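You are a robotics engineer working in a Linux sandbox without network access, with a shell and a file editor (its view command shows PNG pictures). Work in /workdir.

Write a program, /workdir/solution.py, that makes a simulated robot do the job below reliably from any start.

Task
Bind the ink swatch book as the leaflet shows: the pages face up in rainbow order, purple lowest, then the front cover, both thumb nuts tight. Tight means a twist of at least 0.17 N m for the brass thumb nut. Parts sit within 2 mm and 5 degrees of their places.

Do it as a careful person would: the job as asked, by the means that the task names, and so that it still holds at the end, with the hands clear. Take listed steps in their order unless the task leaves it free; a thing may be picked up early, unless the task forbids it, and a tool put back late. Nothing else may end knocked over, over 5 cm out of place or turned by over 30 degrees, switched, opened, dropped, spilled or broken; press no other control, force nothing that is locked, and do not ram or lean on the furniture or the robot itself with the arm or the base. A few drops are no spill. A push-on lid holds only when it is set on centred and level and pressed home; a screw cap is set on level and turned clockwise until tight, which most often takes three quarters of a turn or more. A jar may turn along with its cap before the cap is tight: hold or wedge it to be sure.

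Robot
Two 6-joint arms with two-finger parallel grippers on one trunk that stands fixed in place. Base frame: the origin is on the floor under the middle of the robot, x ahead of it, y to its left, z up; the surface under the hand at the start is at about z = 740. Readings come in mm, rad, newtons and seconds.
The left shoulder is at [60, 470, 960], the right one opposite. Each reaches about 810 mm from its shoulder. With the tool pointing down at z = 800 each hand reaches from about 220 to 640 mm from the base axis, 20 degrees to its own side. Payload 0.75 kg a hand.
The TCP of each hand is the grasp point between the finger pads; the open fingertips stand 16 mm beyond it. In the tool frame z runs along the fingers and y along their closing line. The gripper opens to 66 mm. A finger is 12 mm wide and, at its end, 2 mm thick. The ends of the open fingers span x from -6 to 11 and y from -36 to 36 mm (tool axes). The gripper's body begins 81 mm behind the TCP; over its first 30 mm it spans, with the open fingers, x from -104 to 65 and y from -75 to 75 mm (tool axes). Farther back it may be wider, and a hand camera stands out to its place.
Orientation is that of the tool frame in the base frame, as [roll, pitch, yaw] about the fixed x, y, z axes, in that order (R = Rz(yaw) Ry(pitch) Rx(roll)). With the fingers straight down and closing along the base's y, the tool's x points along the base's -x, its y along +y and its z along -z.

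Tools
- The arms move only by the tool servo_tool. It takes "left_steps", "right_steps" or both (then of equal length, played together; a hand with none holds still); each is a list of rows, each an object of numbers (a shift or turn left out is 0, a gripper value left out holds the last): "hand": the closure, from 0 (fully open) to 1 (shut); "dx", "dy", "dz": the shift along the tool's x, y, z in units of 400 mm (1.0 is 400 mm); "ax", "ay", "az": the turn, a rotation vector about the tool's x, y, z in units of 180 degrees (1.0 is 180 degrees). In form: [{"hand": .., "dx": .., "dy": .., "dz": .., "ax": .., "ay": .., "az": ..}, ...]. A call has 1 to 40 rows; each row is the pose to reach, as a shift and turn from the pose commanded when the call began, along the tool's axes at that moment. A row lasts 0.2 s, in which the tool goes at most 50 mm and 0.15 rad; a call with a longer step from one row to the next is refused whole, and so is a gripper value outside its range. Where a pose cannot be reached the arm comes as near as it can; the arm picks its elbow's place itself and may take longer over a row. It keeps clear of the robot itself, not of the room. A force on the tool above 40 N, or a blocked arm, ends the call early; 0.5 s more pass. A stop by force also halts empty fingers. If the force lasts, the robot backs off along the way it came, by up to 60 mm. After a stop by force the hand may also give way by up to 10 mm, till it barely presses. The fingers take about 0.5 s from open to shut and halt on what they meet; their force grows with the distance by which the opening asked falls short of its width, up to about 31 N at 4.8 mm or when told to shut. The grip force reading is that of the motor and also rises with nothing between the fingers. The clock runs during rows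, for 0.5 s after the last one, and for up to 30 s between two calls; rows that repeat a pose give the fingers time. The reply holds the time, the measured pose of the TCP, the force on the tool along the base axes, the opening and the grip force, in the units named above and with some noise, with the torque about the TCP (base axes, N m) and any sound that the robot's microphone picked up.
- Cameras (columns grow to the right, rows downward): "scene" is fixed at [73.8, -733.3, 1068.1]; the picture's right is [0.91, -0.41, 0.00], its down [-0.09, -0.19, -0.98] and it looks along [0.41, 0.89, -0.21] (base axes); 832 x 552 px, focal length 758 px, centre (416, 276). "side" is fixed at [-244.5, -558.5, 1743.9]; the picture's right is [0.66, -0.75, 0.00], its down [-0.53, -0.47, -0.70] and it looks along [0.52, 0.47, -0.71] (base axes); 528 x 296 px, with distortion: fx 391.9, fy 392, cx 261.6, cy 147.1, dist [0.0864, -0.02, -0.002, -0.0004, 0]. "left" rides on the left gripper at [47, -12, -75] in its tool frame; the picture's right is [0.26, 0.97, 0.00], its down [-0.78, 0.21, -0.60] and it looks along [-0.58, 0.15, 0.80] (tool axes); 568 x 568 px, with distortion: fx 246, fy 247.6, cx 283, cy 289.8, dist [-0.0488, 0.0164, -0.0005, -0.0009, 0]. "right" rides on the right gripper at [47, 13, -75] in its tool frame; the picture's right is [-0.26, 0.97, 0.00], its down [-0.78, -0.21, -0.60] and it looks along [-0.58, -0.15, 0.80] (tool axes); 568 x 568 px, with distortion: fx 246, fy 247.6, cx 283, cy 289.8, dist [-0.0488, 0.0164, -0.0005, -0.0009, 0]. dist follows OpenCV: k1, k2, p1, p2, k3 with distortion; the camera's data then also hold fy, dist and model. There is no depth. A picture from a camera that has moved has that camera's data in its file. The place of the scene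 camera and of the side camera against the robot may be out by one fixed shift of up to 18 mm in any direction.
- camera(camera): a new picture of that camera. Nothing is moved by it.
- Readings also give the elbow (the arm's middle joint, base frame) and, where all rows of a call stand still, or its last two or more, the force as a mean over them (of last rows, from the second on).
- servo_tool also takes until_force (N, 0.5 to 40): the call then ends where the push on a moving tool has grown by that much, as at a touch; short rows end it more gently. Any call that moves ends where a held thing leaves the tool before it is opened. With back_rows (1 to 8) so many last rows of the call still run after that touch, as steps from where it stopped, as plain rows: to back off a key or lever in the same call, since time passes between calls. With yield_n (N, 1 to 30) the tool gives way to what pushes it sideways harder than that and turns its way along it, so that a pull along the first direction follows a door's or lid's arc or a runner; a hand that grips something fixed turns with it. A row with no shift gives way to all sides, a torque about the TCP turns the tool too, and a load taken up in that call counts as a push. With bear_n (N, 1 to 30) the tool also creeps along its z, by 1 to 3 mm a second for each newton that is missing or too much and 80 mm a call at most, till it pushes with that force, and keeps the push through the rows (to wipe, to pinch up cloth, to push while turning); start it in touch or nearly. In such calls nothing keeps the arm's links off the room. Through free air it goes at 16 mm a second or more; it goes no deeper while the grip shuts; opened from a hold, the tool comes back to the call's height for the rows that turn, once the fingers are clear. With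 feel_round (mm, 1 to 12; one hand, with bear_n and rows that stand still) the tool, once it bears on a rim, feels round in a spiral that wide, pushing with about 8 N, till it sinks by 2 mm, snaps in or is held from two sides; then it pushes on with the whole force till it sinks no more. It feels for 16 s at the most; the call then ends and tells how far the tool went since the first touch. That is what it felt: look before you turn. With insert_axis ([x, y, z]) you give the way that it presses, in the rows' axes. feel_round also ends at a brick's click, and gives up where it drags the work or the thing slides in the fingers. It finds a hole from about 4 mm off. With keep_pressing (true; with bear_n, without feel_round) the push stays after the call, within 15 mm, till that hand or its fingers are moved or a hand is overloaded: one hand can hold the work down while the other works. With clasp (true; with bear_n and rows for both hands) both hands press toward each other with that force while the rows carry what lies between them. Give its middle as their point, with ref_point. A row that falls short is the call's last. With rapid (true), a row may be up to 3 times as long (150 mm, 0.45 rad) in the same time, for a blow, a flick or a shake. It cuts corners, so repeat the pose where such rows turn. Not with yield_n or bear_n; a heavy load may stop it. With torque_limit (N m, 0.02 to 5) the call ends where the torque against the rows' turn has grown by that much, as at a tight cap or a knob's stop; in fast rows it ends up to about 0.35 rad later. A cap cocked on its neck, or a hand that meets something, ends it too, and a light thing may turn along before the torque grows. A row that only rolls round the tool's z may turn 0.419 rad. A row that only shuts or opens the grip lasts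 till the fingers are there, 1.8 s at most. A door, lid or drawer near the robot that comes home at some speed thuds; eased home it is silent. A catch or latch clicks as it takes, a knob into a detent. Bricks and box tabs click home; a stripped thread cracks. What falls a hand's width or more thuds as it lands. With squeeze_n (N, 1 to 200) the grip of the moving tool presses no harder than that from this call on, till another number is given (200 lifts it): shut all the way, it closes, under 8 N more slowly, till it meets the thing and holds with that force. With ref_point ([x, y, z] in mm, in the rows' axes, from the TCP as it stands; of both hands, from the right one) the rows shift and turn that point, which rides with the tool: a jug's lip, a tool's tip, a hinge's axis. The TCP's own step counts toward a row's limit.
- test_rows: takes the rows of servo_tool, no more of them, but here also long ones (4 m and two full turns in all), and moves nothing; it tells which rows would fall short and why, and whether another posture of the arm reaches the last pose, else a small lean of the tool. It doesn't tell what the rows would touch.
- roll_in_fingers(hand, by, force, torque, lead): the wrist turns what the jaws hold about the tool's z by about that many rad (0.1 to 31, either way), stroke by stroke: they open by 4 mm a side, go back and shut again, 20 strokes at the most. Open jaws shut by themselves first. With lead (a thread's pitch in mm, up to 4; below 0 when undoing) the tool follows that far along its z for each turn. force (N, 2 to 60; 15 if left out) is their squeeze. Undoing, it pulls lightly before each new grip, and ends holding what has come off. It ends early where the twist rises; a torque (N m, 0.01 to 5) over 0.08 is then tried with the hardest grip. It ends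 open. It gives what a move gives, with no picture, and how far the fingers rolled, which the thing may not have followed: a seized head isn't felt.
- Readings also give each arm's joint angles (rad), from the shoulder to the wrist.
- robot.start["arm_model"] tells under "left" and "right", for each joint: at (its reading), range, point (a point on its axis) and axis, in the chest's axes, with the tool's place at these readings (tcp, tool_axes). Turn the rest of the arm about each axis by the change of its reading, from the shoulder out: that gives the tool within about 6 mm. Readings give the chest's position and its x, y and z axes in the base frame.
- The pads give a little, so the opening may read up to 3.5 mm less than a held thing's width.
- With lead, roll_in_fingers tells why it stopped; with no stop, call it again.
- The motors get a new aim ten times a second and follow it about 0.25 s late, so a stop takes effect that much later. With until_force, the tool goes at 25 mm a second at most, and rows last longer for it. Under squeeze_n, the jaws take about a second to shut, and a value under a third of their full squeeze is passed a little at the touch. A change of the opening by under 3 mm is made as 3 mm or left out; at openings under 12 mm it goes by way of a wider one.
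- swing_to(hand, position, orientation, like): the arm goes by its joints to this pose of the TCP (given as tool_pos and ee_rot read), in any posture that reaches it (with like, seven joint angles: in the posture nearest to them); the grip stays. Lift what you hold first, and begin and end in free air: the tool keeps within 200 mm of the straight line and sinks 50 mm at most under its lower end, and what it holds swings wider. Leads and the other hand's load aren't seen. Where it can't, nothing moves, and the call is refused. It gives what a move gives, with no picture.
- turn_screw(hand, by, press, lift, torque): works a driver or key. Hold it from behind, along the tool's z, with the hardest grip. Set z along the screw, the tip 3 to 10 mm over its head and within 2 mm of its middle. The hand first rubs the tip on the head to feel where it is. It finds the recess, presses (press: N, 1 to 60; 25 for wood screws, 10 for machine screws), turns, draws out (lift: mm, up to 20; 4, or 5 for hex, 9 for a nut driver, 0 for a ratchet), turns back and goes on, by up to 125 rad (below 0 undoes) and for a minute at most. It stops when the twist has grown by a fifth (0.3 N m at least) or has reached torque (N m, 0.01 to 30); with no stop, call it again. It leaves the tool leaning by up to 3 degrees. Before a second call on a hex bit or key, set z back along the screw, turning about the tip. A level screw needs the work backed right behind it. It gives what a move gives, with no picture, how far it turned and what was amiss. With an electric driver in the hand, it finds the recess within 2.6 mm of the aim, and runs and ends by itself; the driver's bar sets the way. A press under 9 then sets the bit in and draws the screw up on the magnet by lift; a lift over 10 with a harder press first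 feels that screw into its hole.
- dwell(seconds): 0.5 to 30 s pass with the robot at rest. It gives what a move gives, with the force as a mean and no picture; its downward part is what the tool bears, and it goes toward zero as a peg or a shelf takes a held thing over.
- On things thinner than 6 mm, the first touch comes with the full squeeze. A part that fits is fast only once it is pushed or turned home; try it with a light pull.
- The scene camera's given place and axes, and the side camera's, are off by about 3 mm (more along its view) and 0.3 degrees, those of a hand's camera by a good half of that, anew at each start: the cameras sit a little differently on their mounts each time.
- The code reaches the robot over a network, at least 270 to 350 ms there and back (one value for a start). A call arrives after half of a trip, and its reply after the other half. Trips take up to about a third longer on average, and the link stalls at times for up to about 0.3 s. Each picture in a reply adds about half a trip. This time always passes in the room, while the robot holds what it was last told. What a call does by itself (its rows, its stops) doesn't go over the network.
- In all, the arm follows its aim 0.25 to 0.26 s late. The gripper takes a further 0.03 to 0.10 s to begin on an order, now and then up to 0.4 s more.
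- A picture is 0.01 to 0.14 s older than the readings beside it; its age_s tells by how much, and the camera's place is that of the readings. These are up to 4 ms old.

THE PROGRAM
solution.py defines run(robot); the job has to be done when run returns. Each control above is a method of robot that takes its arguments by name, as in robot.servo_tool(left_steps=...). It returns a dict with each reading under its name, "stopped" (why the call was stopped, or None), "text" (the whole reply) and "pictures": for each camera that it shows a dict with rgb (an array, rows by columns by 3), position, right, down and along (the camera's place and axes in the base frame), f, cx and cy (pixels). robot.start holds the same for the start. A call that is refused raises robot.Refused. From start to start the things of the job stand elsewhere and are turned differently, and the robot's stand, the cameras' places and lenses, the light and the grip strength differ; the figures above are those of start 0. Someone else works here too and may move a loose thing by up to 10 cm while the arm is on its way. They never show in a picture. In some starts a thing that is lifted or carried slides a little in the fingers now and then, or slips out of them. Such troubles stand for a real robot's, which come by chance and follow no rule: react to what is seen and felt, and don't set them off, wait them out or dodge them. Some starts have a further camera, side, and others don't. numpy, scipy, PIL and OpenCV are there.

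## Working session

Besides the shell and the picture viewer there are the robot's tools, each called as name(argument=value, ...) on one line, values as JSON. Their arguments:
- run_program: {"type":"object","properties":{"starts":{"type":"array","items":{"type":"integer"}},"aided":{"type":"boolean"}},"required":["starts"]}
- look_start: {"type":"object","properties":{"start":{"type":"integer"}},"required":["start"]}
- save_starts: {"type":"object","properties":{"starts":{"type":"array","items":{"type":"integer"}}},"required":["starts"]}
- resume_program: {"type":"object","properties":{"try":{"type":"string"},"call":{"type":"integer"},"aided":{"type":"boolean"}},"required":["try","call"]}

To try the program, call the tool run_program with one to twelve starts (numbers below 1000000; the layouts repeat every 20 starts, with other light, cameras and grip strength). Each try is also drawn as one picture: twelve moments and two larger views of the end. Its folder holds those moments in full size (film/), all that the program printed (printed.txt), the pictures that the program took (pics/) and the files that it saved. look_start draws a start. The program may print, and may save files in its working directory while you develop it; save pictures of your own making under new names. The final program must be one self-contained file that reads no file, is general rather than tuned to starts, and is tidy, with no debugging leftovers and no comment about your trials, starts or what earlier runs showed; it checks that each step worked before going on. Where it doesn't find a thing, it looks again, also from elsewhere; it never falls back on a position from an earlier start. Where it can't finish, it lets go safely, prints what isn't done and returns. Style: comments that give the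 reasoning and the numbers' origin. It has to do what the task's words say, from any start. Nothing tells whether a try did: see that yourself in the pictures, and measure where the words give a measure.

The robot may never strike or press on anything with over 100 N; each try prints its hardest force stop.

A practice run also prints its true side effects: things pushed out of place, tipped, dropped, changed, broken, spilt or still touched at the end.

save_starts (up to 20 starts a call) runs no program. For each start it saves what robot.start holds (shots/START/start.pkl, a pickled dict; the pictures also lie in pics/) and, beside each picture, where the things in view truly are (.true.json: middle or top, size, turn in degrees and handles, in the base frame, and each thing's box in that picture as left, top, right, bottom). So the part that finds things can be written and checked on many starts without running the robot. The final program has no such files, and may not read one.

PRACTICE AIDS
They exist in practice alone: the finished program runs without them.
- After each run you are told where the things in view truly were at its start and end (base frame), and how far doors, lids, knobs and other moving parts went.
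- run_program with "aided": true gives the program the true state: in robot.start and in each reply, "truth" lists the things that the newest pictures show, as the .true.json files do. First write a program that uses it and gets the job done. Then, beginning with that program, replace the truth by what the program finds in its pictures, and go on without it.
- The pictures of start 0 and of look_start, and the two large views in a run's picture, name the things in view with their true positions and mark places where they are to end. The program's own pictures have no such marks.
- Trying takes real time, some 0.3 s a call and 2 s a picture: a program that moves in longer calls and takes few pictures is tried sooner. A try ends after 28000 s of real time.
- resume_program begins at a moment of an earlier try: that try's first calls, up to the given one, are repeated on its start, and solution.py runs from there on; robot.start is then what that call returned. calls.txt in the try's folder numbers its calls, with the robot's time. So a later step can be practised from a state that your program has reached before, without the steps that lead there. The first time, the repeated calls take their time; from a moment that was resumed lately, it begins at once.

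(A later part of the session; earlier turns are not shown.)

View /workdir/tmp/a.png

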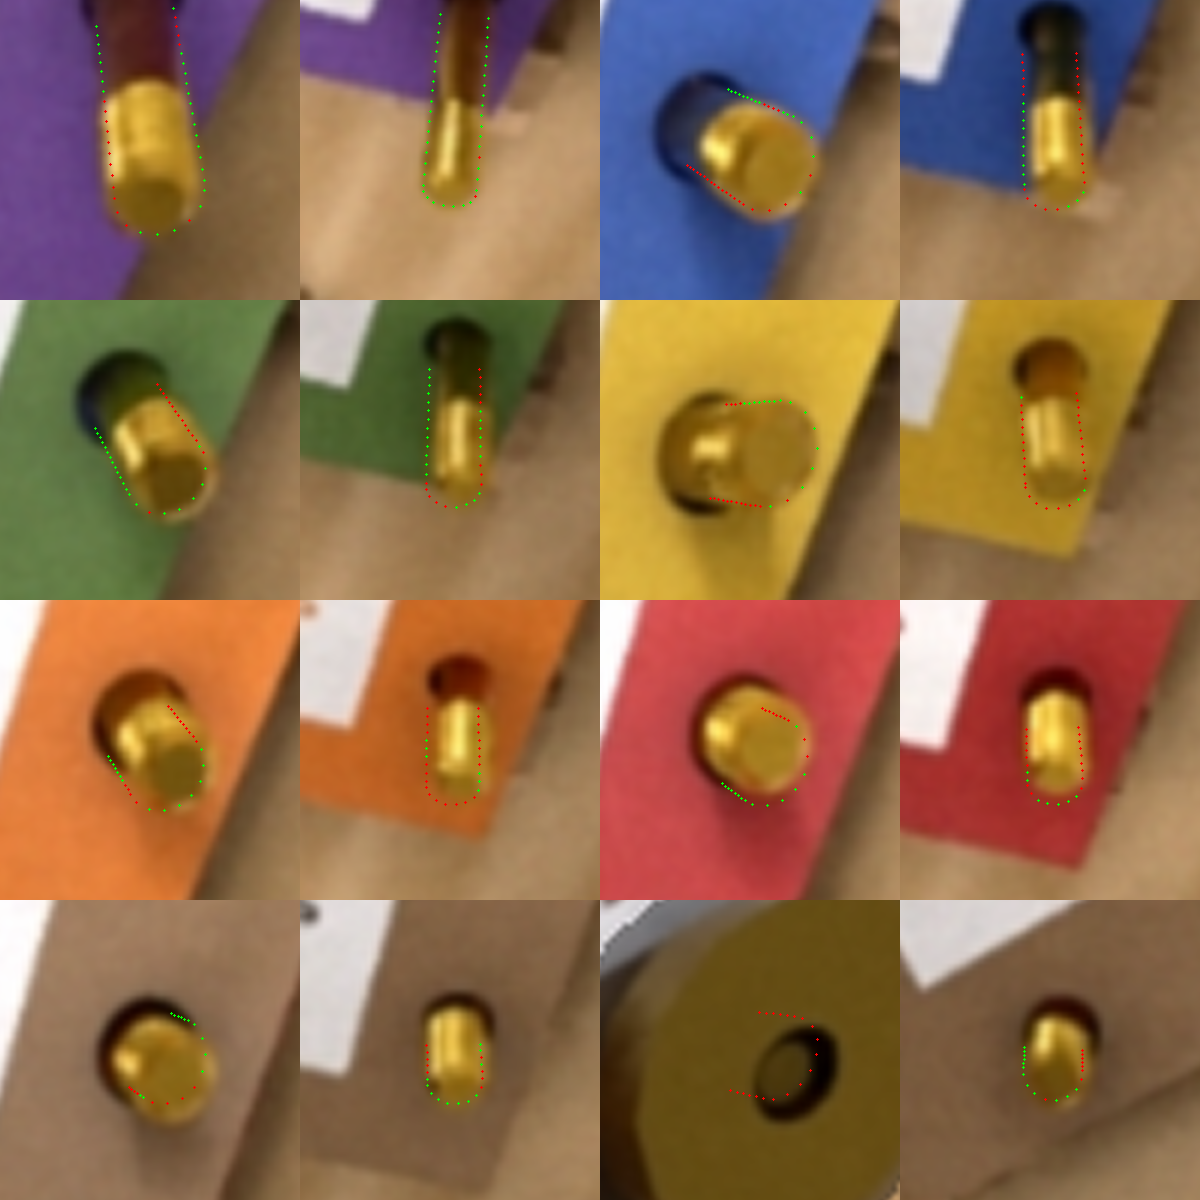

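```bash
cd /workdir; ls; wc -l dev/*.py; cat dev/a_vision.py
```

```text
__pycache__
build.sh
dev
pics
runs
shots
solution.py
start0
tmp
   489 dev/a_vision.py
   319 dev/b_arm.py
   486 dev/c_job.py
   184 dev/core.py
    46 dev/det.py
    22 dev/e1.py
    16 dev/e2.py
    21 dev/e3.py
    36 dev/e4.py
    40 dev/e5.py
    29 dev/geo.py
    22 dev/kin.py
    39 dev/lib0.py
    28 dev/truthfit.py
    95 dev/vis.py
     5 dev/x1.py
    30 dev/x2.py
    27 dev/x3.py
    26 dev/x4.py
    19 dev/xp.py
    79 dev/z_debug.py
  2058 total
"""Bind the ink swatch book: thread six pages and the cover on the posts, then screw on both nuts.

The hand cameras do all the measuring. Edge models of the parts are fitted to their pictures, and
the same fits calibrate the arms, whose readings are some degrees and millimetres off.
Units are mm, rad, N and N m; a pose is a 4 x 4 matrix.
"""
from itertools import product, takewhile

import cv2
import numpy as np
from scipy.spatial.transform import Rotation

# ------------------------------------------------------------------------------------- the parts
# Sizes are measured from close pictures of the parts. Each frame lies in the middle of the part's
# top face, z up; for pages and book, x points to the bound edge and y runs along it.
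ORDER = ('purple', 'blue', 'green', 'yellow', 'orange', 'red', 'cover')  # bottom to top
TAB = dict(zip(ORDER, (-52.5, -31.5, -10.5, 10.5, 31.5, 52.5, None)))    # y of the 18 x 8 index tab
TINT = dict(zip(ORDER, ((.48, .31, .61), (.25, .38, .65), (.42, .53, .27), (.94, .78, .24),
                        (.89, .50, .19), (.73, .25, .23), (.61, .48, .34))))  # RGB over label white
HALF_X, HALF_Y, THICK = 24., 63., 3.
HOLES = np.array([(14., 40., 0.), (14., -40., 0.)])
HOLE_R, POST_R, POST_H = 3.6, 2.8, 34.
LABEL = (-20.2, 4., -50., 50.)
NUT_R, NUT_H, NUT_GRIP_H, BORE_R = 12.3, 14., 9., 3.
PAGE_TOP, BOOK_TOP = 13., 15.  # over the board: a page on its rest, the back cover in its cradle
BOARD_Z = 750.                 # a 10 mm board on the 740 mm table; a first guess only
UP = np.array([0., 0., 1.])
DEG = np.pi / 180


# -------------------------------------------------------------------------------------- geometry
def pose(p=(0, 0, 0), R=np.eye(3)):
    T = np.eye(4)
    T[:3, :3], T[:3, 3] = R, p
    return T


def rot(v):
    return cv2.Rodrigues(np.array(v, float))[0]


def rotvec(T):
    return Rotation.from_matrix(T[:3, :3]).as_rotvec()


def axes(x, y, z):
    """The rotation nearest to three rounded axes."""
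    return Rotation.from_matrix(np.array([x, y, z]).T).as_matrix()


def inv(T):
    return pose(-T[:3, :3].T @ T[:3, 3], T[:3, :3].T)


def apply(T, P):
    return np.asarray(P, float) @ T[:3, :3].T + T[:3, 3]


def apply_all(T, P):
    """The points P under each of many poses."""
    return P @ np.swapaxes(T[..., :3, :3], -1, -2) + T[..., None, :3, 3]


def twist(v):
    return pose(v[:3], rot(v[3:]))


def turn_about(point, v):
    R = rot(v)
    return pose(point - R @ point, R)


def gap(A, B):
    """The shift and turn, in base axes, from pose B to pose A."""
    return np.r_[(A - B)[:3, 3], rotvec(A[:3, :3] @ B[:3, :3].T)]


def norm(v):
    return np.linalg.norm(v, axis=-1)


def unit(v):
    return np.asarray(v, float) / (norm(v)[..., None] + 1e-12)


def raised(T, dz):
    return pose(UP * dz) @ T


def flat(p, yaw=0.):
    return pose(p, rot(UP * yaw))


def yaw_of(T):
    return np.arctan2(T[1, 0], T[0, 0])


def tilt_of(T):
    return np.arccos(np.clip(T[2, 2], -1, 1))


# -------------------------------------------------------------------------------------- pictures
class Picture:
    def __init__(self, shot):
        # A slight blur takes out the grain without moving edges.
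        self.img = cv2.GaussianBlur(np.asarray(shot['rgb'], np.float32), (0, 0), 0.6)
        self.f = np.array([shot['f'], shot.get('fy', shot['f'])])
        self.c = np.array([shot['cx'], shot['cy']])
        self.dist = np.array(shot.get('dist', np.zeros(5)), float)
        self.given = pose(shot['position'], axes(shot['right'], shot['down'], shot['along']))
        self.free = np.ones(self.img.shape[:2], np.float32)  # 0 where the fingers block the view

    def project(self, P):
        """Pixels of points in the camera's frame; far outside for those it cannot see."""
        ahead = P[..., 2] > 5
        z = np.where(ahead, P[..., 2], 1.)
        x, y = P[..., 0] / z, P[..., 1] / z
        r2 = x * x + y * y
        k1, k2, p1, p2, k3 = self.dist
        g = 1 + r2 * (k1 + r2 * (k2 + r2 * k3))
        uv = np.stack([x * g + 2 * p1 * x * y + p2 * (r2 + 2 * x * x),
                       y * g + 2 * p2 * x * y + p1 * (r2 + 2 * y * y)], -1)
        return np.where((ahead & (r2 < 4))[..., None], uv * self.f + self.c, -1000.)

    def rays(self, uv):
        K = np.array([[self.f[0], 0, self.c[0]], [0, self.f[1], self.c[1]], [0, 0, 1]])
        xy = cv2.undistortPoints(np.array(uv, float).reshape(-1, 1, 2), K, self.dist)[:, 0]
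        return np.c_[xy, np.ones(len(xy))]

    def on_plane(self, camera, uv, z):
        """Where the rays through these pixels meet a level plane."""
        d = self.rays(uv) @ camera[:3, :3].T
        return camera[:3, 3] + d * ((z - camera[2, 3]) / np.minimum(d[:, 2:], -1e-3))

    def sample(self, uv, img=None):
        grid = np.asarray(uv, np.float32).reshape(len(uv), -1, 2)
        out = cv2.remap(self.img if img is None else img, grid, None, cv2.INTER_LINEAR)
        return out[:, 0] if uv.ndim == 2 else out

    def shows(self, uv):
        return self.sample(uv, self.free) > 0.99

    def colours(self, T, P):
        uv = self.project(apply(T, P))
        return self.sample(uv)[self.shows(uv)]

    def mask_nut(self, T):
        """Leaves out what a nut at about this pose hides."""
        outline = np.vstack([ring(-UP * h, NUT_R + 1.5, ANY)[:, :3] for h in (-1, NUT_H)])
        uv = self.project(apply(T, outline))
        if uv.min() > -999:
            cv2.fillConvexPoly(self.free, cv2.convexHull(np.int32(uv)), 0)

    def mask_fingers(self, mount, opening):
        """Casts every other ray through the two tapered fingers, grown by a millimetre."""
        h, w = self.free.shape
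        d = self.rays(np.mgrid[:w:2, :h:2].T) @ mount[:3, :3].T
        hit = np.zeros(len(d), bool)
        for back in np.arange(0., 78., 2.):
            reach = (TIP[2] + 1 - back - mount[2, 3]) / np.maximum(d[:, 2:], 1e-3)
            x, y = (mount[:2, 3] + d[:, :2] * reach).T
            side = np.abs(y) - opening / 2
            hit |= ((np.abs(x - TIP[0]) < TIP_HALF + 0.7 + 0.22 * back)
                    & (side > -0.7) & (side < 3.6 + 0.45 * back))
        hit = (hit | (d[:, 2] < 0.42)).reshape(-1, (w + 1) // 2).astype(np.uint8)
        self.free = 1. - np.float32(cv2.dilate(cv2.resize(hit, (w, h)), np.ones((3, 3))))


# ----------------------------------------------------------------------------------- edge models
# A model has one row per edge point: place, tangent, direction into the part, kind of contrast.
# RIM is a top edge that only shows where the side face under it is turned away from the camera.
ANY, RIM, WHITE, DARK, BLACK, BRASS = range(6)
TIP, TIP_HALF = np.array([3.35, 0., 16.]), 4.75  # middle and half width of the fingers' ends


def line(a, b, kind, inward=None, step=2.5):
    a, b = np.array(a, float), np.array(b, float)
    length, along = norm(b - a), unit(b - a)
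    at = np.linspace(1.5, length - 1.5, max(2, int(length / step)))  # corners are blurred
    rest = np.r_[along, np.cross(UP, along) if inward is None else inward, kind]
    return np.c_[a + at[:, None] * along, np.tile(rest, (len(at), 1))]


def ring(middle, radius, kind, n=16):
    a = np.arange(n) * 2 * np.pi / n
    out = np.c_[np.cos(a), np.sin(a), np.zeros(n)]
    return np.c_[middle + radius * out, np.cross(UP, out), -out, np.full(n, kind)]


def box(x0, x1, y0, y1, kind, step=2.5):
    c = [(x0, y0, 0), (x1, y0, 0), (x1, y1, 0), (x0, y1, 0)]
    return np.vstack([line(c[i - 1], c[i], kind, step=step) for i in range(4)])


def facing(E, eye):
    """Which of these edges have their outside toward the eye."""
    return ((eye - E[:, :3]) * E[:, 6:9]).sum(1) < 0


def finger_edges():
    """The open fingers' outline: ends 66 mm apart, flanks that widen by 0.2 mm per mm."""
    return np.vstack([edge for s in (-1, 1) for edge in (
        line((-1.4, 33 * s, 16), (8.1, 33 * s, 16), BLACK, (0, 0, -1), 1.2),
        line((-1.4, 33 * s, 16), (-9., 33 * s, -20), BLACK, (1, 0, 0)),
        line((8.1, 35.9 * s, 16), (13.4, 44.5 * s, -8), BLACK, (-1, 0, 0)))])


def page_edges(name='cover'):
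    rim = box(-HALF_X, HALF_X, -HALF_Y, HALF_Y, RIM)
    if TAB[name] is not None:
        rim = rim[(rim[:, 0] > 0.1 - HALF_X) | (np.abs(rim[:, 1] - TAB[name]) > 11)]
    return np.vstack([rim, box(*LABEL, WHITE)] + [ring(hole, HOLE_R, DARK) for hole in HOLES])


def post_edges(eye, foot, hole):
    """The flanks and far rim of a post, from the height foot up to its 1 mm chamfer."""
    side = np.cross(UP, unit((eye - hole) * (1, 1, 0)))
    top = ring(hole + UP * (POST_H - 1), POST_R, BRASS)
    return np.vstack([top[~facing(top, eye)]] + [
        line(hole + s * POST_R * side + UP * foot, hole + s * POST_R * side + UP * POST_H, BRASS,
             -s * side, 1.5) for s in (-1, 1)])


def book_edges(eye):
    """The posts, and the four pale cradle corners that lie flush round the bare back cover.

    The cover's own rim is left out: it hardly shows against the shaded board.
    """
    corner = np.array([(12.4, 63.5), (24.5, 63.5), (24.5, 51.3), (30.3, 51.3), (30.3, 69.2), (12.4, 69.2)])
    edges = [post_edges(eye, 0., hole) for hole in HOLES]
    for sx, sy in product((1, -1), repeat=2):
        c = np.c_[corner * (sx, sy), np.zeros(6)][::sx * sy]
        edges += [line(c[i - 1], c[i], WHITE, step=2.) for i in range(6)]
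    return np.vstack(edges)


def nut_edges(eye):
    low = ring(-UP * NUT_GRIP_H, NUT_R, ANY, 36)
    return np.vstack([ring(UP * 0, NUT_R, ANY, 36), ring(UP * 0, BORE_R, ANY, 12), low[facing(low, eye)]])


def blueness(rgb):
    """Under 0.4 for brass, lit or shaded; about 0.6 for the wood and the covers."""
    return rgb[..., 2] / (rgb[..., :2].mean(-1) + 1)


def contrast(outside, inside, kind):
    """The step across an edge, scaled to about grey levels."""
    step = inside - outside
    return np.select([kind == WHITE, kind == DARK, kind == BLACK, kind == BRASS],
                     [1.7 * (inside.min(-1) - outside.min(-1)), -step.sum(-1) / 1.7,
                      outside.max(-1) - inside.max(-1), 150 * (blueness(outside) - blueness(inside))],
                     norm(step))


def find_edges(pic, T, E, reach):
    """Looks up to reach pixels across each model edge for the contrast that belongs there."""
    uv = pic.project(apply(T, E[:, :3]))
    along = unit(pic.project(apply(T, E[:, :3] + 0.2 * E[:, 3:6])) - uv)
    across = along[:, ::-1] * (-1, 1)
    inward = pic.project(apply(T, E[:, :3] + 0.2 * E[:, 6:9])) - uv
    across *= np.where((inward * across).sum(1) < 0, -1, 1)[:, None]
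    at = np.arange(-reach - 1.5, reach + 1.6, 0.5)
    grid = uv[:, None] + at[:, None] * across[:, None]
    profile = sum(pic.sample(grid + k * along[:, None]) for k in (-1, 0, 1)) / 3
    G = contrast(profile[:, :-2], profile[:, 2:], E[:, 9:])
    light = profile.max(2)  # the fingers stay under 105 of 255 in any light
    G *= (E[:, 9:] != BLACK) | (np.c_[light[:, 5:], light[:, -3:]] < 105)
    peaks = G[:, 1:-1] * (G[:, 1:-1] >= G[:, :-2]) * (G[:, 1:-1] > G[:, 2:])
    k = np.argmax(peaks * np.exp(-0.5 * (at[2:-2] / reach) ** 2), 1)
    rows = np.arange(len(E))
    a, b, c = (G[rows, k + i] for i in range(3))
    offset = at[k + 2] + 0.25 * np.clip((a - c) / np.minimum(a - 2 * b + c, -1e-6), -1, 1)
    eye = inv(T)[:3, 3]
    seen = pic.shows(grid[:, [0, len(at) // 2, -1]]).all(1)
    seen &= (E[:, 9] != RIM) | (((eye - E[:, :3]) * E[:, 6:9]).sum(1) > -0.08 * eye[2])
    weight = np.minimum(b / 20, 1) * (seen & (peaks[rows, k] > 5))  # 5 grey levels is just grain
    return uv + offset[:, None] * across, across, weight, seen


class Fit:
    """The pose T (model to camera) that lays a model's edges on the picture's.

    The search narrows in each round, and far hits count less and less. sigma says how far the
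    pose may stray from the guess, along and about the model's axes.
    """
    FREE = (1e3, 1e3, 1e3, .15, .15, 1.)

    def __init__(self, pic, guess, E, reaches=(7, 5, 3, 2, 2), sigma=FREE):
        T, prior = guess, np.diag(np.array(sigma) ** -2.)

        def miss(T):
            return ((hit - pic.project(apply(T, E[:, :3]))) * across).sum(1)

        for reach in reaches:
            hit, across, weight, seen = find_edges(pic, T, E, reach)
            for _ in range(3):
                r = miss(T)
                J = np.stack([(r - miss(T @ twist(e))) / e.sum()
                              for e in np.diag([.01] * 3 + [1e-4] * 3)], 1)
                w = 4 * weight / (1 + (4 * r / reach) ** 2) ** 2  # a clear edge is good to 0.5 px
                w *= np.abs(J).max(1) < 1e5
                back = inv(T) @ guess
                H = J.T @ (J * w[:, None]) + prior
                T = T @ twist(np.linalg.solve(H, J.T @ (w * r) + prior @ np.r_[back[:3, 3], rotvec(back)]))
        self.T, self.cov = T, np.linalg.inv(H)
        self.matched = (weight > 0) & (np.abs(miss(T)) < 0.8)
        self.seen = seen.sum()
        self.share = self.matched.sum() / max(self.seen, 1)


def sweep(pic, T, E, shifts, width):
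    """How well a model fits at each of many shifts, by the contrast width mm to either side."""
    uv = [pic.project(apply(T, shifts[:, None] + E[:, :3] + s * width * E[:, 6:9])) for s in (-1, 1)]
    score = np.clip(contrast(pic.sample(uv[0]), pic.sample(uv[1]), E[:, 9]) / 25, -1, 1)
    return (score * pic.shows(uv[0]) * pic.shows(uv[1])).mean(1)


def lattice(*ranges):
    return np.array(list(product(*ranges)), float)


# ----------------------------------------------------------------------------- finding the parts
MARGIN = np.r_[lattice((-14, -4, 6), (-56.5, 56.5), [0]), lattice([14], range(-28, 29, 14), [0])]


def blobs(mask, smallest):
    contours, tree = cv2.findContours(np.uint8(mask), cv2.RETR_CCOMP, cv2.CHAIN_APPROX_SIMPLE)
    return [cv2.convexHull(c)[:, 0].astype(np.float32) for i, c in enumerate(contours)
            if tree[0, i, 3] < 0 and cv2.contourArea(c) > smallest]


def corners(hull):
    """Drops a hull's least corners until four are left; None unless they keep most of its area."""
    P = hull
    while len(P) > 4:
        a, b = np.roll(P, 1, 0) - P, np.roll(P, -1, 0) - P
        P = np.delete(P, np.argmin(np.abs(a[:, 0] * b[:, 1] - a[:, 1] * b[:, 0])), 0)
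    return P if len(P) == 4 and cv2.contourArea(P) > 0.85 * cv2.contourArea(hull) else None


def label_guesses(pic, camera, level):
    """Page poses from white 24 x 100 patches in a plain margin, best first, for any brightness."""
    white, guesses = pic.img.min(2), []
    for threshold in range(60, 250, 15):
        for quad in map(corners, blobs(white > threshold, 100)):
            if quad is None:
                continue
            P = pic.on_plane(camera, quad, level)
            sides = np.roll(P, -1, 0) - P
            short, long = sorted([(sides[0] - sides[2]) / 2, (sides[1] - sides[3]) / 2], key=norm)
            aspect = norm(long) / max(norm(short), 1)
            if not (70 < norm(long) < 150 and 2.8 < aspect < 6.2):
                continue
            middle = camera[:3, 3] + (P.mean(0) - camera[:3, 3]) * 100 / norm(long)
            for s in (1, -1):  # the wide margin tells which way round the page lies
                T = inv(camera) @ flat(middle, np.arctan2(-s * long[0], s * long[1])) @ pose((8.1, 0, 0))
                margin = pic.sample(pic.project(apply(T, MARGIN)))
                spread = np.median(np.abs(margin[6:] - np.median(margin[:6], 0)).max(1))
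                if spread < 35 and np.median(margin.min(1)) < threshold:
                    guesses.append((spread + 10 * abs(aspect - 4.13), T))
    return [T for _, T in sorted(guesses, key=lambda g: g[0])]


def label_white(pic, T):
    c = pic.colours(T, lattice((-17, -8, 1), range(-46, 47, 4), [0]))
    return np.median(c[c.min(1) >= np.percentile(c.min(1), 70)], 0)  # skips the printed leaves


def page_name(pic, fit):
    """Names a well fitted page by its margin's hue; the nearest two hues are 0.18 apart."""
    margin = pic.colours(fit.T, MARGIN)
    if fit.share < 0.7 or fit.seen < 100 or len(margin) < 3:
        return None
    error = norm(unit(np.median(margin, 0) / label_white(pic, fit.T)) - unit(list(TINT.values())))
    return ORDER[np.argmin(error)] if error.min() < 0.13 else None


def find_pages(pic, camera, board):
    found, tried = {}, []
    for T in label_guesses(pic, camera, board + PAGE_TOP):
        sight = unit(apply(T, (-8, 0, 0)))
        if (any(norm(sight - unit(apply(f.T, (-8, 0, 0)))) < 0.03 for f in found.values())
                or sum(norm(sight - s) < 0.02 and T[:3, 0] @ x > 0 for s, x in tried) > 1):
            continue
        tried.append((sight, T[:3, 0]))
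        fit = Fit(pic, T, page_edges())
        name = page_name(pic, fit)
        if name is None or abs((camera @ fit.T)[2, 3] - board - 20) > 50:
            continue
        # The leaflet's drawings fit the model too, but they lie on white paper.
        around = pic.colours(fit.T, box(-36, 36, -75, 75, ANY, 6)[:, :3]) / label_white(pic, fit.T)
        if np.mean(around.min(1) > 0.85) < 0.2 and (name not in found or fit.share > found[name].share):
            found[name] = fit
    return found


def track_page(pic, guess, name):
    """Fits a page that should be within about 8 mm of a guess; None if it is not."""
    E = page_edges(name)
    for wide in (False, True):
        if wide:
            shifts = lattice(range(-6, 7, 2), range(-12, 13, 2), range(-6, 7, 3))
            guess = guess @ pose(shifts[np.argmax(sweep(pic, guess, E[::2], shifts, 1.3))])
        fit = Fit(pic, guess, E, (12, 8, 5, 3, 2, 2))
        if page_name(pic, fit) == name:
            return fit
    return None


def track_book(pic, guess):
    E = book_edges(inv(guess)[:3, 3])
    shifts = lattice(np.arange(-6, 7, 1.5), np.arange(-6, 7, 1.5), range(-6, 7, 3))
    guess = guess @ pose(shifts[np.argmax(sweep(pic, guess, E, shifts, 1.3))])
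    fit = Fit(pic, guess, E, (4, 3, 2, 2), (1e3, 1e3, 5., .01, .01, 1.))
    return fit if fit.share > 0.65 and fit.seen > 130 else None


def track_posts(pic, page, height):
    """The book under a fitted page: the posts stand within the 0.8 mm play of its holes.

    The posts' lowest 4 mm mirror the page and are left out.
    """
    guess = page.T @ pose(-UP * height)
    E = np.vstack([post_edges(inv(guess)[:3, 3], height + 4, hole) for hole in HOLES])
    fit = Fit(pic, guess, E, (3, 2, 2), (.6, .6, .05, .001, .001, .005))
    fit.cov += page.cov
    return fit


def find_book(pic, camera, board, middle):
    """Sweeps an upright post over the board, then fits the book to pairs of them 80 mm apart."""
    spots = lattice(range(-150, 151, 2), range(-150, 151, 2), [0])
    origin = inv(camera) @ pose((*middle, board + BOOK_TOP))
    eye = inv(origin)[:3, 3]
    side = 6 * np.cross(UP, unit((eye - spots) * (1, 1, 0)))[:, None]
    axis = spots[:, None] + np.outer(np.linspace(2, POST_H - 2, 7), UP)
    blue = np.where(pic.free > 0, blueness(pic.img), 0)
    left, post, right = (pic.sample(pic.project(apply(origin, axis + s * side)), blue) for s in (-1, 0, 1))
    score = (np.clip(np.minimum(left, right) - post, 0, 0.3) * (post > 0)).mean(1)
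    posts = []
    while len(posts) < 6 and score.max() > 0.08:
        posts.append(spots[score.argmax()])
        score[norm(spots - posts[-1]) < 12] = 0
    fits = []
    for a, b in product(posts, repeat=2):
        if abs(norm(a - b) - 80) < 12:
            guess = flat((a + b) / 2, np.arctan2(b[0] - a[0], a[1] - b[1])) @ pose((-HOLES[0, 0], 0, 0))
            fits.append(track_book(pic, origin @ guess))
    return max(filter(None, fits), key=lambda f: f.share, default=None)


def track_nut(pic, guess, span=6., depth=4.):
    """Fits an upright nut within span mm sideways and depth mm in height of a guess."""
    E = nut_edges(inv(guess)[:3, 3])
    side = np.arange(-span, span + .1, 0.75)
    shifts = lattice(side, side, np.linspace(-depth, depth, 5))
    guess = guess @ pose(shifts[np.argmax(sweep(pic, guess, E, shifts, 0.8))])
    fit = Fit(pic, guess, E, (3, 2.5, 2, 2), (5., 5., depth, .02, .02, .001))
    top = pic.colours(fit.T, ring(UP * 0, 8., ANY)[:, :3])
    brass = len(top) > 4 and np.median(blueness(top)) < 0.5
    return fit if brass and fit.share > 0.65 and fit.seen > 30 else None


def find_nuts(pic, camera, board):
    """Brass reflects hardly any blue: fits a nut to each such patch of about its size."""
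    blue, found, tried = blueness(pic.img), [], []
    for threshold in np.arange(0.2, 0.55, 0.08):
        for hull in blobs(blue < threshold, 80):
            P = pic.on_plane(camera, hull, board + NUT_H - 3)
            (x, y), size, _ = cv2.minAreaRect(np.float32(P[:, :2]))
            spot = np.array([x, y, board + NUT_H])
            if 19 < min(size) and max(size) < 42 and all(norm(spot - s) > 4 for s in tried):
                tried.append(spot)
                fit = track_nut(pic, inv(camera) @ pose(spot), depth=2.)
                if fit and all(norm((fit.T - f.T)[:3, 3]) > 15 for f in found):
                    found.append(fit)
    return found


def track_held(pic, mount, held, name):
    """Fits a part in the fingers, where it may have slid, or tipped about their closing line."""
    fits = []
    for tip in (0, 8, -8, 16, -16, 24, -24, 34, -34):
        guess = inv(mount) @ turn_about(TIP - 4 * UP, (0, tip * DEG, 0)) @ held
        fits.append(track_nut(pic, guess, 4., 3.) if name == 'nut' else track_page(pic, guess, name))
        if fits[-1] and fits[-1].share > 0.8:
            break
    return max(filter(None, fits), key=lambda f: f.share, default=None)
```

```bash
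cd /workdir; cat dev/b_arm.py; cat tmp/t5.py
```

```text
# -------------------------------------------------------------------------------------- the arms
JOINTS = [0, 1, 3, 4, 5, 6]         # the third of the seven angles read is a dummy
WRIST = np.array([0., 0., -199.7])  # where the three wrist axes meet in the arm model
STRETCH, REACH = 606., 596.         # shoulder to wrist: with a straight elbow, and as far as is steady
LOWEST = 10 * DEG                   # the upper arm's least slope: its joint stops at 8.7 degrees
OPENING = 66.
# The command a joint swallows when it reverses: twice its friction over its stiffness.
PLAY = np.array([.007, .034, .017, .012, .014, .014])
BACK_OFF = 15.  # the run-up of an approach
TOUCH = 8.      # friction alone shows as up to 3 N of upward force after an approach


class Trouble(Exception):
    """A step has failed."""


def jacobian(lines, point):
    """How a point moves and turns with turns about lines, each given as direction and place."""
    return np.c_[np.cross(lines[:, 0], point - lines[:, 1]), lines[:, 0]].T


def lowest_tip(T, opening):
    ends = lattice((-TIP_HALF, TIP_HALF), (-opening / 2 - 2, opening / 2 + 2), [0]) + TIP
    return apply(T, ends)[:, 2].min()


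class Arm:
    """Moves one arm by its joints. All poses are true ones unless they are called read."""

    def __init__(self, robot, side):
        self.robot, self.side = robot, side
        model = robot.start['arm_model'][side]
        chest = pose(robot.start['chest position'], axes(*robot.start['chest axes']))
        self.q0, self.range = np.array(model['at'])[JOINTS], np.array(model['range'])[JOINTS]
        self.T0 = chest @ pose(model['tcp'], axes(*model['tool_axes']))
        self.points = apply(chest, np.array(model['point'])[JOINTS])
        self.axes = unit(np.array(model['axis'])[JOINTS] @ chest[:3, :3].T)
        # The model is rounded; the last joint has to be a pure roll about the tool's z.
        self.sense = np.sign(self.axes[5] @ self.T0[:3, 2])
        self.axes[5], self.points[5] = self.sense * self.T0[:3, 2], self.T0[:3, 3]
        # Found by the map: six joint offsets, shift and tilt at the shoulder, turn of the camera.
        self.error = np.zeros(15)
        self.lag = np.zeros(6)  # command less reading, at the end of an approach
        self.take(robot.start)
        self.aim = self.q.copy()
        # The camera sits a few mm off its given place, so it is placed by its view of the fingers.
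        self.first = Picture(robot.start['pictures'][side])
        given = inv(self.read) @ self.first.given
        self.fitted_mount = inv(Fit(self.first, inv(given), finger_edges(), (14, 8, 4, 2, 2),
                                    (2.5, 2.5, 3., .003, .003, .003)).T)
        self.first.mask_fingers(self.fitted_mount, self.width)

    # Kinematics
    def chain(self, q):
        """The model's tool pose and the lines of its joints."""
        T, lines = np.eye(4), []
        for axis, point, angle in zip(self.axes, self.points, q - self.q0):
            lines.append((T[:3, :3] @ axis, apply(T, point)))
            T = T @ turn_about(point, axis * angle)
        return T @ self.T0, np.array(lines)

    def solve(self, T, q):
        """The model's joint angles for a pose, by damped Newton steps from q."""
        scale = np.array([1, 1, 1, 200, 200, 200.])
        for _ in range(80):
            now, lines = self.chain(q)
            miss, J = scale * gap(T, now), scale[:, None] * jacobian(lines, now[:3, 3])
            if norm(miss) < 1e-3:
                break
            step = np.linalg.solve(J.T @ J + np.eye(6), J.T @ miss)
            q = q + step * min(1, 0.25 / np.abs(step).max())
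            q[2] = max(q[2], 0.3)  # the elbow must not pass through straight, at 0.2
        return (q + np.pi) % (2 * np.pi) - np.pi

    def base(self):
        return pose(self.error[6:9]) @ turn_about(self.points[1], self.error[9:12])

    def shoulder(self):
        return self.points[1] + self.error[6:9]

    def mount(self):
        return pose(R=rot(self.error[12:])) @ self.fitted_mount

    def tool(self):
        return self.base() @ self.chain(self.q + self.error[:6])[0]

    def camera(self):
        return self.tool() @ self.mount()

    def joints(self, T):
        """The angles that the joints read when the tool is at T."""
        q = self.solve(inv(self.base()) @ T, self.q + self.error[:6]) - self.error[:6]
        return np.clip(q, *self.range.T)

    def heading(self, point):
        x, y, _ = self.shoulder() - point
        return np.arctan2(y, x)

    def spare(self, T):
        """How much farther from the shoulder the wrist could be than it is at these tool poses."""
        out = T[..., :3, 3] + T[..., :3, :3] @ WRIST - self.shoulder()
        bend = LOWEST - self.error[1] - np.arcsin(unit(out)[..., 2])
        return np.minimum(REACH, STRETCH * np.cos(np.maximum(bend, 0))) - norm(out)

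    def effort(self, T):
        """Rates tool poses: best with the arm bent and the camera on the shoulder's side."""
        back = self.shoulder() - T[..., :3, 3] - T[..., :3, :3] @ WRIST
        square = (unit(back[..., :2]) * unit(T[..., :2, 0])).sum(-1)
        spare = self.spare(T)
        return np.where((spare > 1) & (square > -0.9),  # the roll joint ends at 3.05 rad
                        0.2 * (1 - square) + np.maximum(1 - spare / 18, 0) ** 2, np.inf)

    def leaned(self, T, pivot, axis=None, spare=0.):
        """T, turned about a pivot just far enough toward the shoulder to come within reach."""
        if axis is None:
            axis = unit(np.cross(apply(T, WRIST) - pivot, self.shoulder() - pivot))
        for _ in range(8):
            rate = unit(apply(T, WRIST) - self.shoulder()) @ np.cross(axis, apply(T, WRIST) - pivot)
            T = turn_about(pivot, axis * np.clip(min(self.spare(T) - spare, 0) / rate, -.15, .15)) @ T
        return T

    # Moving
    def take(self, reply):
        """Keeps a reply's readings; the pose is read more finely than the joint angles."""
        def reading(name):
            return np.array(reply[f'{self.side}_{name}'], float)
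        self.read = pose(reading('tool_pos'), Rotation.from_euler('xyz', reading('ee_rot')).as_matrix())
        self.q = self.solve(self.read, reading('joint angles')[JOINTS])
        self.width, self.force, self.moment = map(reading, ('gripper_width', 'ft_force', 'moment'))

    def rows_to(self, a, b):
        """Joint angles from a to b in steps that a row may take: 50 mm, 0.15 rad, 0.419 of roll."""
        if np.array_equal(a[:5], b[:5]):
            rows = abs(b - a)[5] / 0.4
        else:
            way = [self.chain(q)[0] for q in np.linspace(a, b, 7)]
            steps = np.array([gap(A, B) for A, B in zip(way, way[1:])])
            rows = 6 * max(norm(steps[:, :3]).max() / 42, norm(steps[:, 3:]).max() / 0.13)
        return list(np.linspace(a, b, int(rows) + 2)[1:])

    def play(self, path, opening=None, **options):
        """Commands a path of joint angles; returns why it was stopped, or None."""
        path = [q for a, b in zip([self.aim, *path], path) for q in self.rows_to(a, b)]
        hand = {} if opening is None else {'hand': 1 - opening / OPENING}
        while path:
            origin = inv(self.chain(self.aim)[0])
            steps = list(takewhile(lambda S: norm(rotvec(S)) < 2.7,  # less than half a turn in a call
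                                   (origin @ self.chain(q)[0] for q in path[:40])))
            rows = [dict(zip(('dx', 'dy', 'dz', 'ax', 'ay', 'az'),
                             np.r_[S[:3, 3] / 400, rotvec(S) / np.pi].round(8).tolist()), **hand)
                    for S in steps]
            reply = self.robot.servo_tool(**{self.side + '_steps': rows}, **options)
            self.take(reply)
            if reply['stopped']:
                self.aim = self.q.copy()  # after a stop the command is the measured pose
                return reply['stopped']
            self.aim, path = path[len(steps) - 1], path[len(steps):]
        return None

    def move(self, path):
        """A path through free air: any stop means a touch, or a part lost from the fingers."""
        stopped = self.play(path)
        if stopped:
            raise Trouble(f'the {self.side} arm stopped: {stopped}')

    def ascent(self, level):
        """A path straight up to a level, if that is higher. It first takes up the joints' play."""
        high = raised(self.tool(), level - self.tool()[2, 3])
        if level < self.tool()[2, 3] + 3:
            return []
        step = self.joints(self.leaned(high, high[:3, 3])) - self.q
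        start = self.q + self.lag + PLAY * np.sign(step) * (np.abs(step) > 0.004)
        return [start + step * f for f in (0, .1, .3, .6, 1, 1)]

    def approach(self, T, tolerance=np.inf, points=(TIP,), onward=np.zeros(6)):
        """Comes down on T until these points of the tool miss their places by under tolerance.

        Friction holds each joint off its command, but by the same angle whenever it arrives from
        the same side. So the run is repeated with that lag added. Each joint arrives the way it
        is to go on: as given by onward, or else straight down. It then follows without delay.
        """
        q = self.joints(T)
        tool, lines = self.chain(q)
        back = np.linalg.solve(jacobian(lines, tool[:3, 3]), np.r_[BACK_OFF * UP, 0, 0, 0])
        free = (np.abs(back) < 0.004) & (np.abs(onward) > 0.004)
        kick = 1.4 * PLAY * np.where(free, -np.sign(onward), np.sign(back + 0.002))
        for run in range(10):
            self.move(self.ascent(T[2, 3] + BACK_OFF) + [q + self.lag + back * b + kick * k for b, k in (
                (1, 1), (1, 1), (1, .5), (1, .1), (.6, 0), (.3, 0), (0, 0), (0, 0))])
            if self.force[2] > TOUCH:
                raise Trouble(f'the {self.side} hand has met something')
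            miss = norm((apply(self.tool(), points) - apply(T, points)) * (1, 1, 0.4)).max()
            # Landings scatter by about a millimetre, so a small miss is mostly chance.
            self.lag += np.clip(q - self.q, -0.04, 0.04) * np.clip(miss / 3, 0.3, 1)
            if miss < tolerance * (1 + run / 5):
                return
        raise Trouble(f'the {self.side} arm stays {miss:.1f} mm off its aim')

    def lower(self, depth):
        """Goes on straight down after an approach, and once more if friction holds it short."""
        level = self.tool()[2, 3] - depth
        for _ in range(2):
            step = self.joints(raised(self.tool(), -depth)) - self.q
            self.move([self.aim + step * f for f in (*np.linspace(0, 1, int(abs(depth) / 3) + 2)[1:], 1)])
            depth = self.tool()[2, 3] - level
            if depth < 1.5:
                break

    def shut(self, squeeze):
        self.play([self.aim] * 2, 0., squeeze_n=squeeze)

    def open(self, opening=OPENING):
        self.play([self.aim], opening)

    def rest(self, seconds):
        self.take(self.robot.dwell(seconds=seconds))

    def picture(self):
        self.rest(0.5)  # pictures are older than readings: come to rest
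        pic = Picture(self.robot.camera(camera=self.side)['pictures'][self.side])
        pic.mask_fingers(self.mount(), self.width)
        return pic


# --------------------------------------------------------------------------------------- the map
class Map:
    """Where the parts lie, solved together with the errors of both arms.

    A part at rest is a level mark: x, y, z and yaw. Seen from several postures, the marks tell
    each arm's joint offsets, and with them the tool's place to a few tenths of a millimetre.
    """
    SPREAD = np.r_[[.05] * 6, [3.] * 3, [.005] * 3, [.003] * 3]  # of Arm.error, from the data sheet
    NOISE = np.diag(np.r_[[.3] * 3, [.003] * 3] ** 2)            # beyond a fit's own, at 120 mm

    def __init__(self, arms):
        self.arms = arms
        self.marks, self.sightings = [], []
        self.index, self.latest = {}, {}  # by name: the mark in force, and the pose last seen
        self.board, self.heights = BOARD_Z, {}  # by mark, where known: its height over the board
        self.prior = []
        for arm in arms:  # however the joints are off, the TCP is within about 8 mm of its reading
            J = jacobian(arm.chain(arm.q)[1], arm.read[:3, 3])[:3]
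            self.prior.append(np.diag(self.SPREAD ** -2) + np.pad(J.T @ J / 8 ** 2, (0, 9)))

    def mark(self, i):
        return flat(self.marks[i][:3], self.marks[i][3])

    def place(self, name):
        return self.latest[name] if tilt_of(self.latest[name]) > 4 * DEG else self.mark(self.index[name])

    def forget(self, name):
        self.index.pop(name, None)

    def add(self, arm, fits):
        """Enters the fits of one picture. A part off its mark by 3 % of its distance has been moved."""
        entries = {}
        self.sightings.append((arm, arm.q, entries))
        fresh = [name for name in fits if name not in self.index]
        for again in (False, True):
            for name in fresh:
                T = arm.camera() @ fits[name].T
                self.index[name] = len(self.marks)
                self.marks.append(np.r_[T[:3, 3], yaw_of(T)])
            entries.update({name: (self.index[name], fit) for name, fit in fits.items()})
            if fits and (fresh or not again):
                self.settle()
            self.latest.update({name: arm.camera() @ fit.T for name, fit in fits.items()})
            misses = {name: gap(self.latest[name], self.mark(self.index[name])) for name in fits}
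            fresh = [name for name, miss in misses.items()
                     if norm(miss * (1, 1, 1, 0, 0, 50)) > 0.03 * norm(fits[name].T[:3, 3])]

    def fix_height(self, name, height):
        if self.index[name] not in self.heights:
            self.heights[self.index[name]] = height
            self.settle()

    def settle(self):
        for _ in range(8):
            if self.improve() < 0.1:
                break

    def improve(self):
        """One robust Gauss-Newton step for all unknowns; returns how far it moved the marks."""
        size = 30 + 4 * len(self.marks) + 1  # the last one is the board's level
        H, g = np.eye(size) * 1e-9, np.zeros(size)
        H[-1, -1], g[-1] = 10. ** -2, (BOARD_Z - self.board) / 10 ** 2
        for i, height in self.heights.items():
            miss, J = self.marks[i][2] - self.board - height, np.zeros(size)
            J[[30 + 4 * i + 2, -1]] = 1, -1
            weight = 1 / (0.3 ** 2 + miss ** 2 / 12)
            H += weight * np.outer(J, J)
            g -= weight * J * miss
        for k, arm in enumerate(self.arms):
            own = slice(15 * k, 15 * k + 15)
            H[own, own] += self.prior[k]
            g[own] -= self.prior[k] @ arm.error
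        for arm, q, entries in self.sightings:
            tool, lines = arm.chain(q + arm.error[:6])
            lines = np.r_[lines, [(axis, arm.points[1]) for axis in np.eye(3)],
                          [(axis, tool[:3, 3]) for axis in tool[:3, :3].T]]
            camera = arm.base() @ tool @ arm.mount()
            for i, fit in entries.values():
                seen = camera @ fit.T
                miss, turn = gap(seen, self.mark(i)), np.kron(np.eye(2), seen[:3, :3])
                W = np.linalg.inv(turn @ fit.cov @ turn.T + self.NOISE * (norm(fit.T[:3, 3]) / 120) ** 4)
                W /= 1 + miss @ W @ miss / 12  # wrong fits and moved parts count for little
                J = jacobian(lines, seen[:3, 3])
                J = np.c_[J[:, :6], np.eye(6)[:, :3], J[:, 6:], -np.eye(6)[:, [0, 1, 2, 5]]]
                at = np.r_[15 * self.arms.index(arm) + np.arange(15), 30 + 4 * i + np.arange(4)]
                H[np.ix_(at, at)] += J.T @ W @ J
                g[at] -= J.T @ W @ miss
        step = np.linalg.solve(H, g)
        for arm, change in zip(self.arms, step[:30].reshape(2, 15)):
            arm.error += change
        self.marks = list(self.marks + step[30:-1].reshape(-1, 4))
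        self.board += step[-1]
        return np.abs(step[30:]).max()
exec(open('/workdir/tmp/off.py').read())
import re
POST_R=float(sys.argv[1]); mode=sys.argv[2]; CH=float(sys.argv[3])
_c=contrast
def contrast(o,i,kind):
    c=_c(o,i,kind); s=i-o
    if mode=='gb': return np.where(kind==BRASS,s[...,1]-s[...,2],c)
    if mode=='g2': return np.where(kind==BRASS,s[...,0]*.5+s[...,1]*.5-s[...,2]*.8,c)
    return c
def post_edges(eye, foot, hole):
    side = np.cross(UP, unit((eye - hole) * (1, 1, 0)))
    top = ring(hole + UP * (POST_H - CH), POST_R, BRASS, 24)
    return np.vstack([top[~facing(top, eye)]] + [
        line(hole + s * POST_R * side + UP * foot, hole + s * POST_R * side + UP * POST_H, BRASS, -s * side, 1.) for s in (-1, 1)])
ims=[]
for r in (1,2,3,4,5,7,18,19):
    run=f'011_start{r}'; L=open(f'runs/{run}/dbg.txt').read().split('\n')
    idx=[i for i,l in enumerate(L) if 'nut_on False' in l][:2]
    for k,i in enumerate(idx):
        c=int(re.search(r'#(\d+)',L[i-1]).group(1)); side=L[i-1].split()[-1]
        n=max(int(f.split('state')[1][:-4]) for f in glob.glob(f'runs/{run}/state*.pkl') if int(f.split('state')[1][:-4])<c)
        a,st=arm_of(run,n,int(side=='right')); pic=at(run,c,a); h=21
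        m=st['map']['marks'][st['map']['index']['book']]
        G=inv(a.camera())@flat(m[:3]+UP*h,m[3])
        if k: pic.mask_nut(G@pose((14,40,14)))
        page=track_page(pic,G,'cover')
        if not page: print(run,c,'no page'); ims.append(np.zeros((300,300,3),np.uint8)); continue
        f=track_posts(pic,page,h)
        print(run,c,'%.2f %.2f'%(page.share,f.share),f.seen,'posts-page',(inv(page.T)@f.T)[:3,3]+UP*h,'vs mark',apply(a.camera()@f.T,HOLES[k]+UP*34)-apply(flat(m[:3],m[3]),HOLES[k]+UP*34))
        E=np.vstack([post_edges(inv(G@pose(-UP*h))[:3,3],h+4,hole) for hole in HOLES])
        im=draw(pic,[(f.T,E,f.matched)],10)
        u,v=np.int32(pic.project(apply(f.T,HOLES[k]+UP*28))*10); ims.append(im[v-150:v+150,u-150:u+150])
cv2.imwrite('tmp/a.png',np.vstack([np.hstack(ims[i:i+4]) for i in range(0,16,4)]))
```

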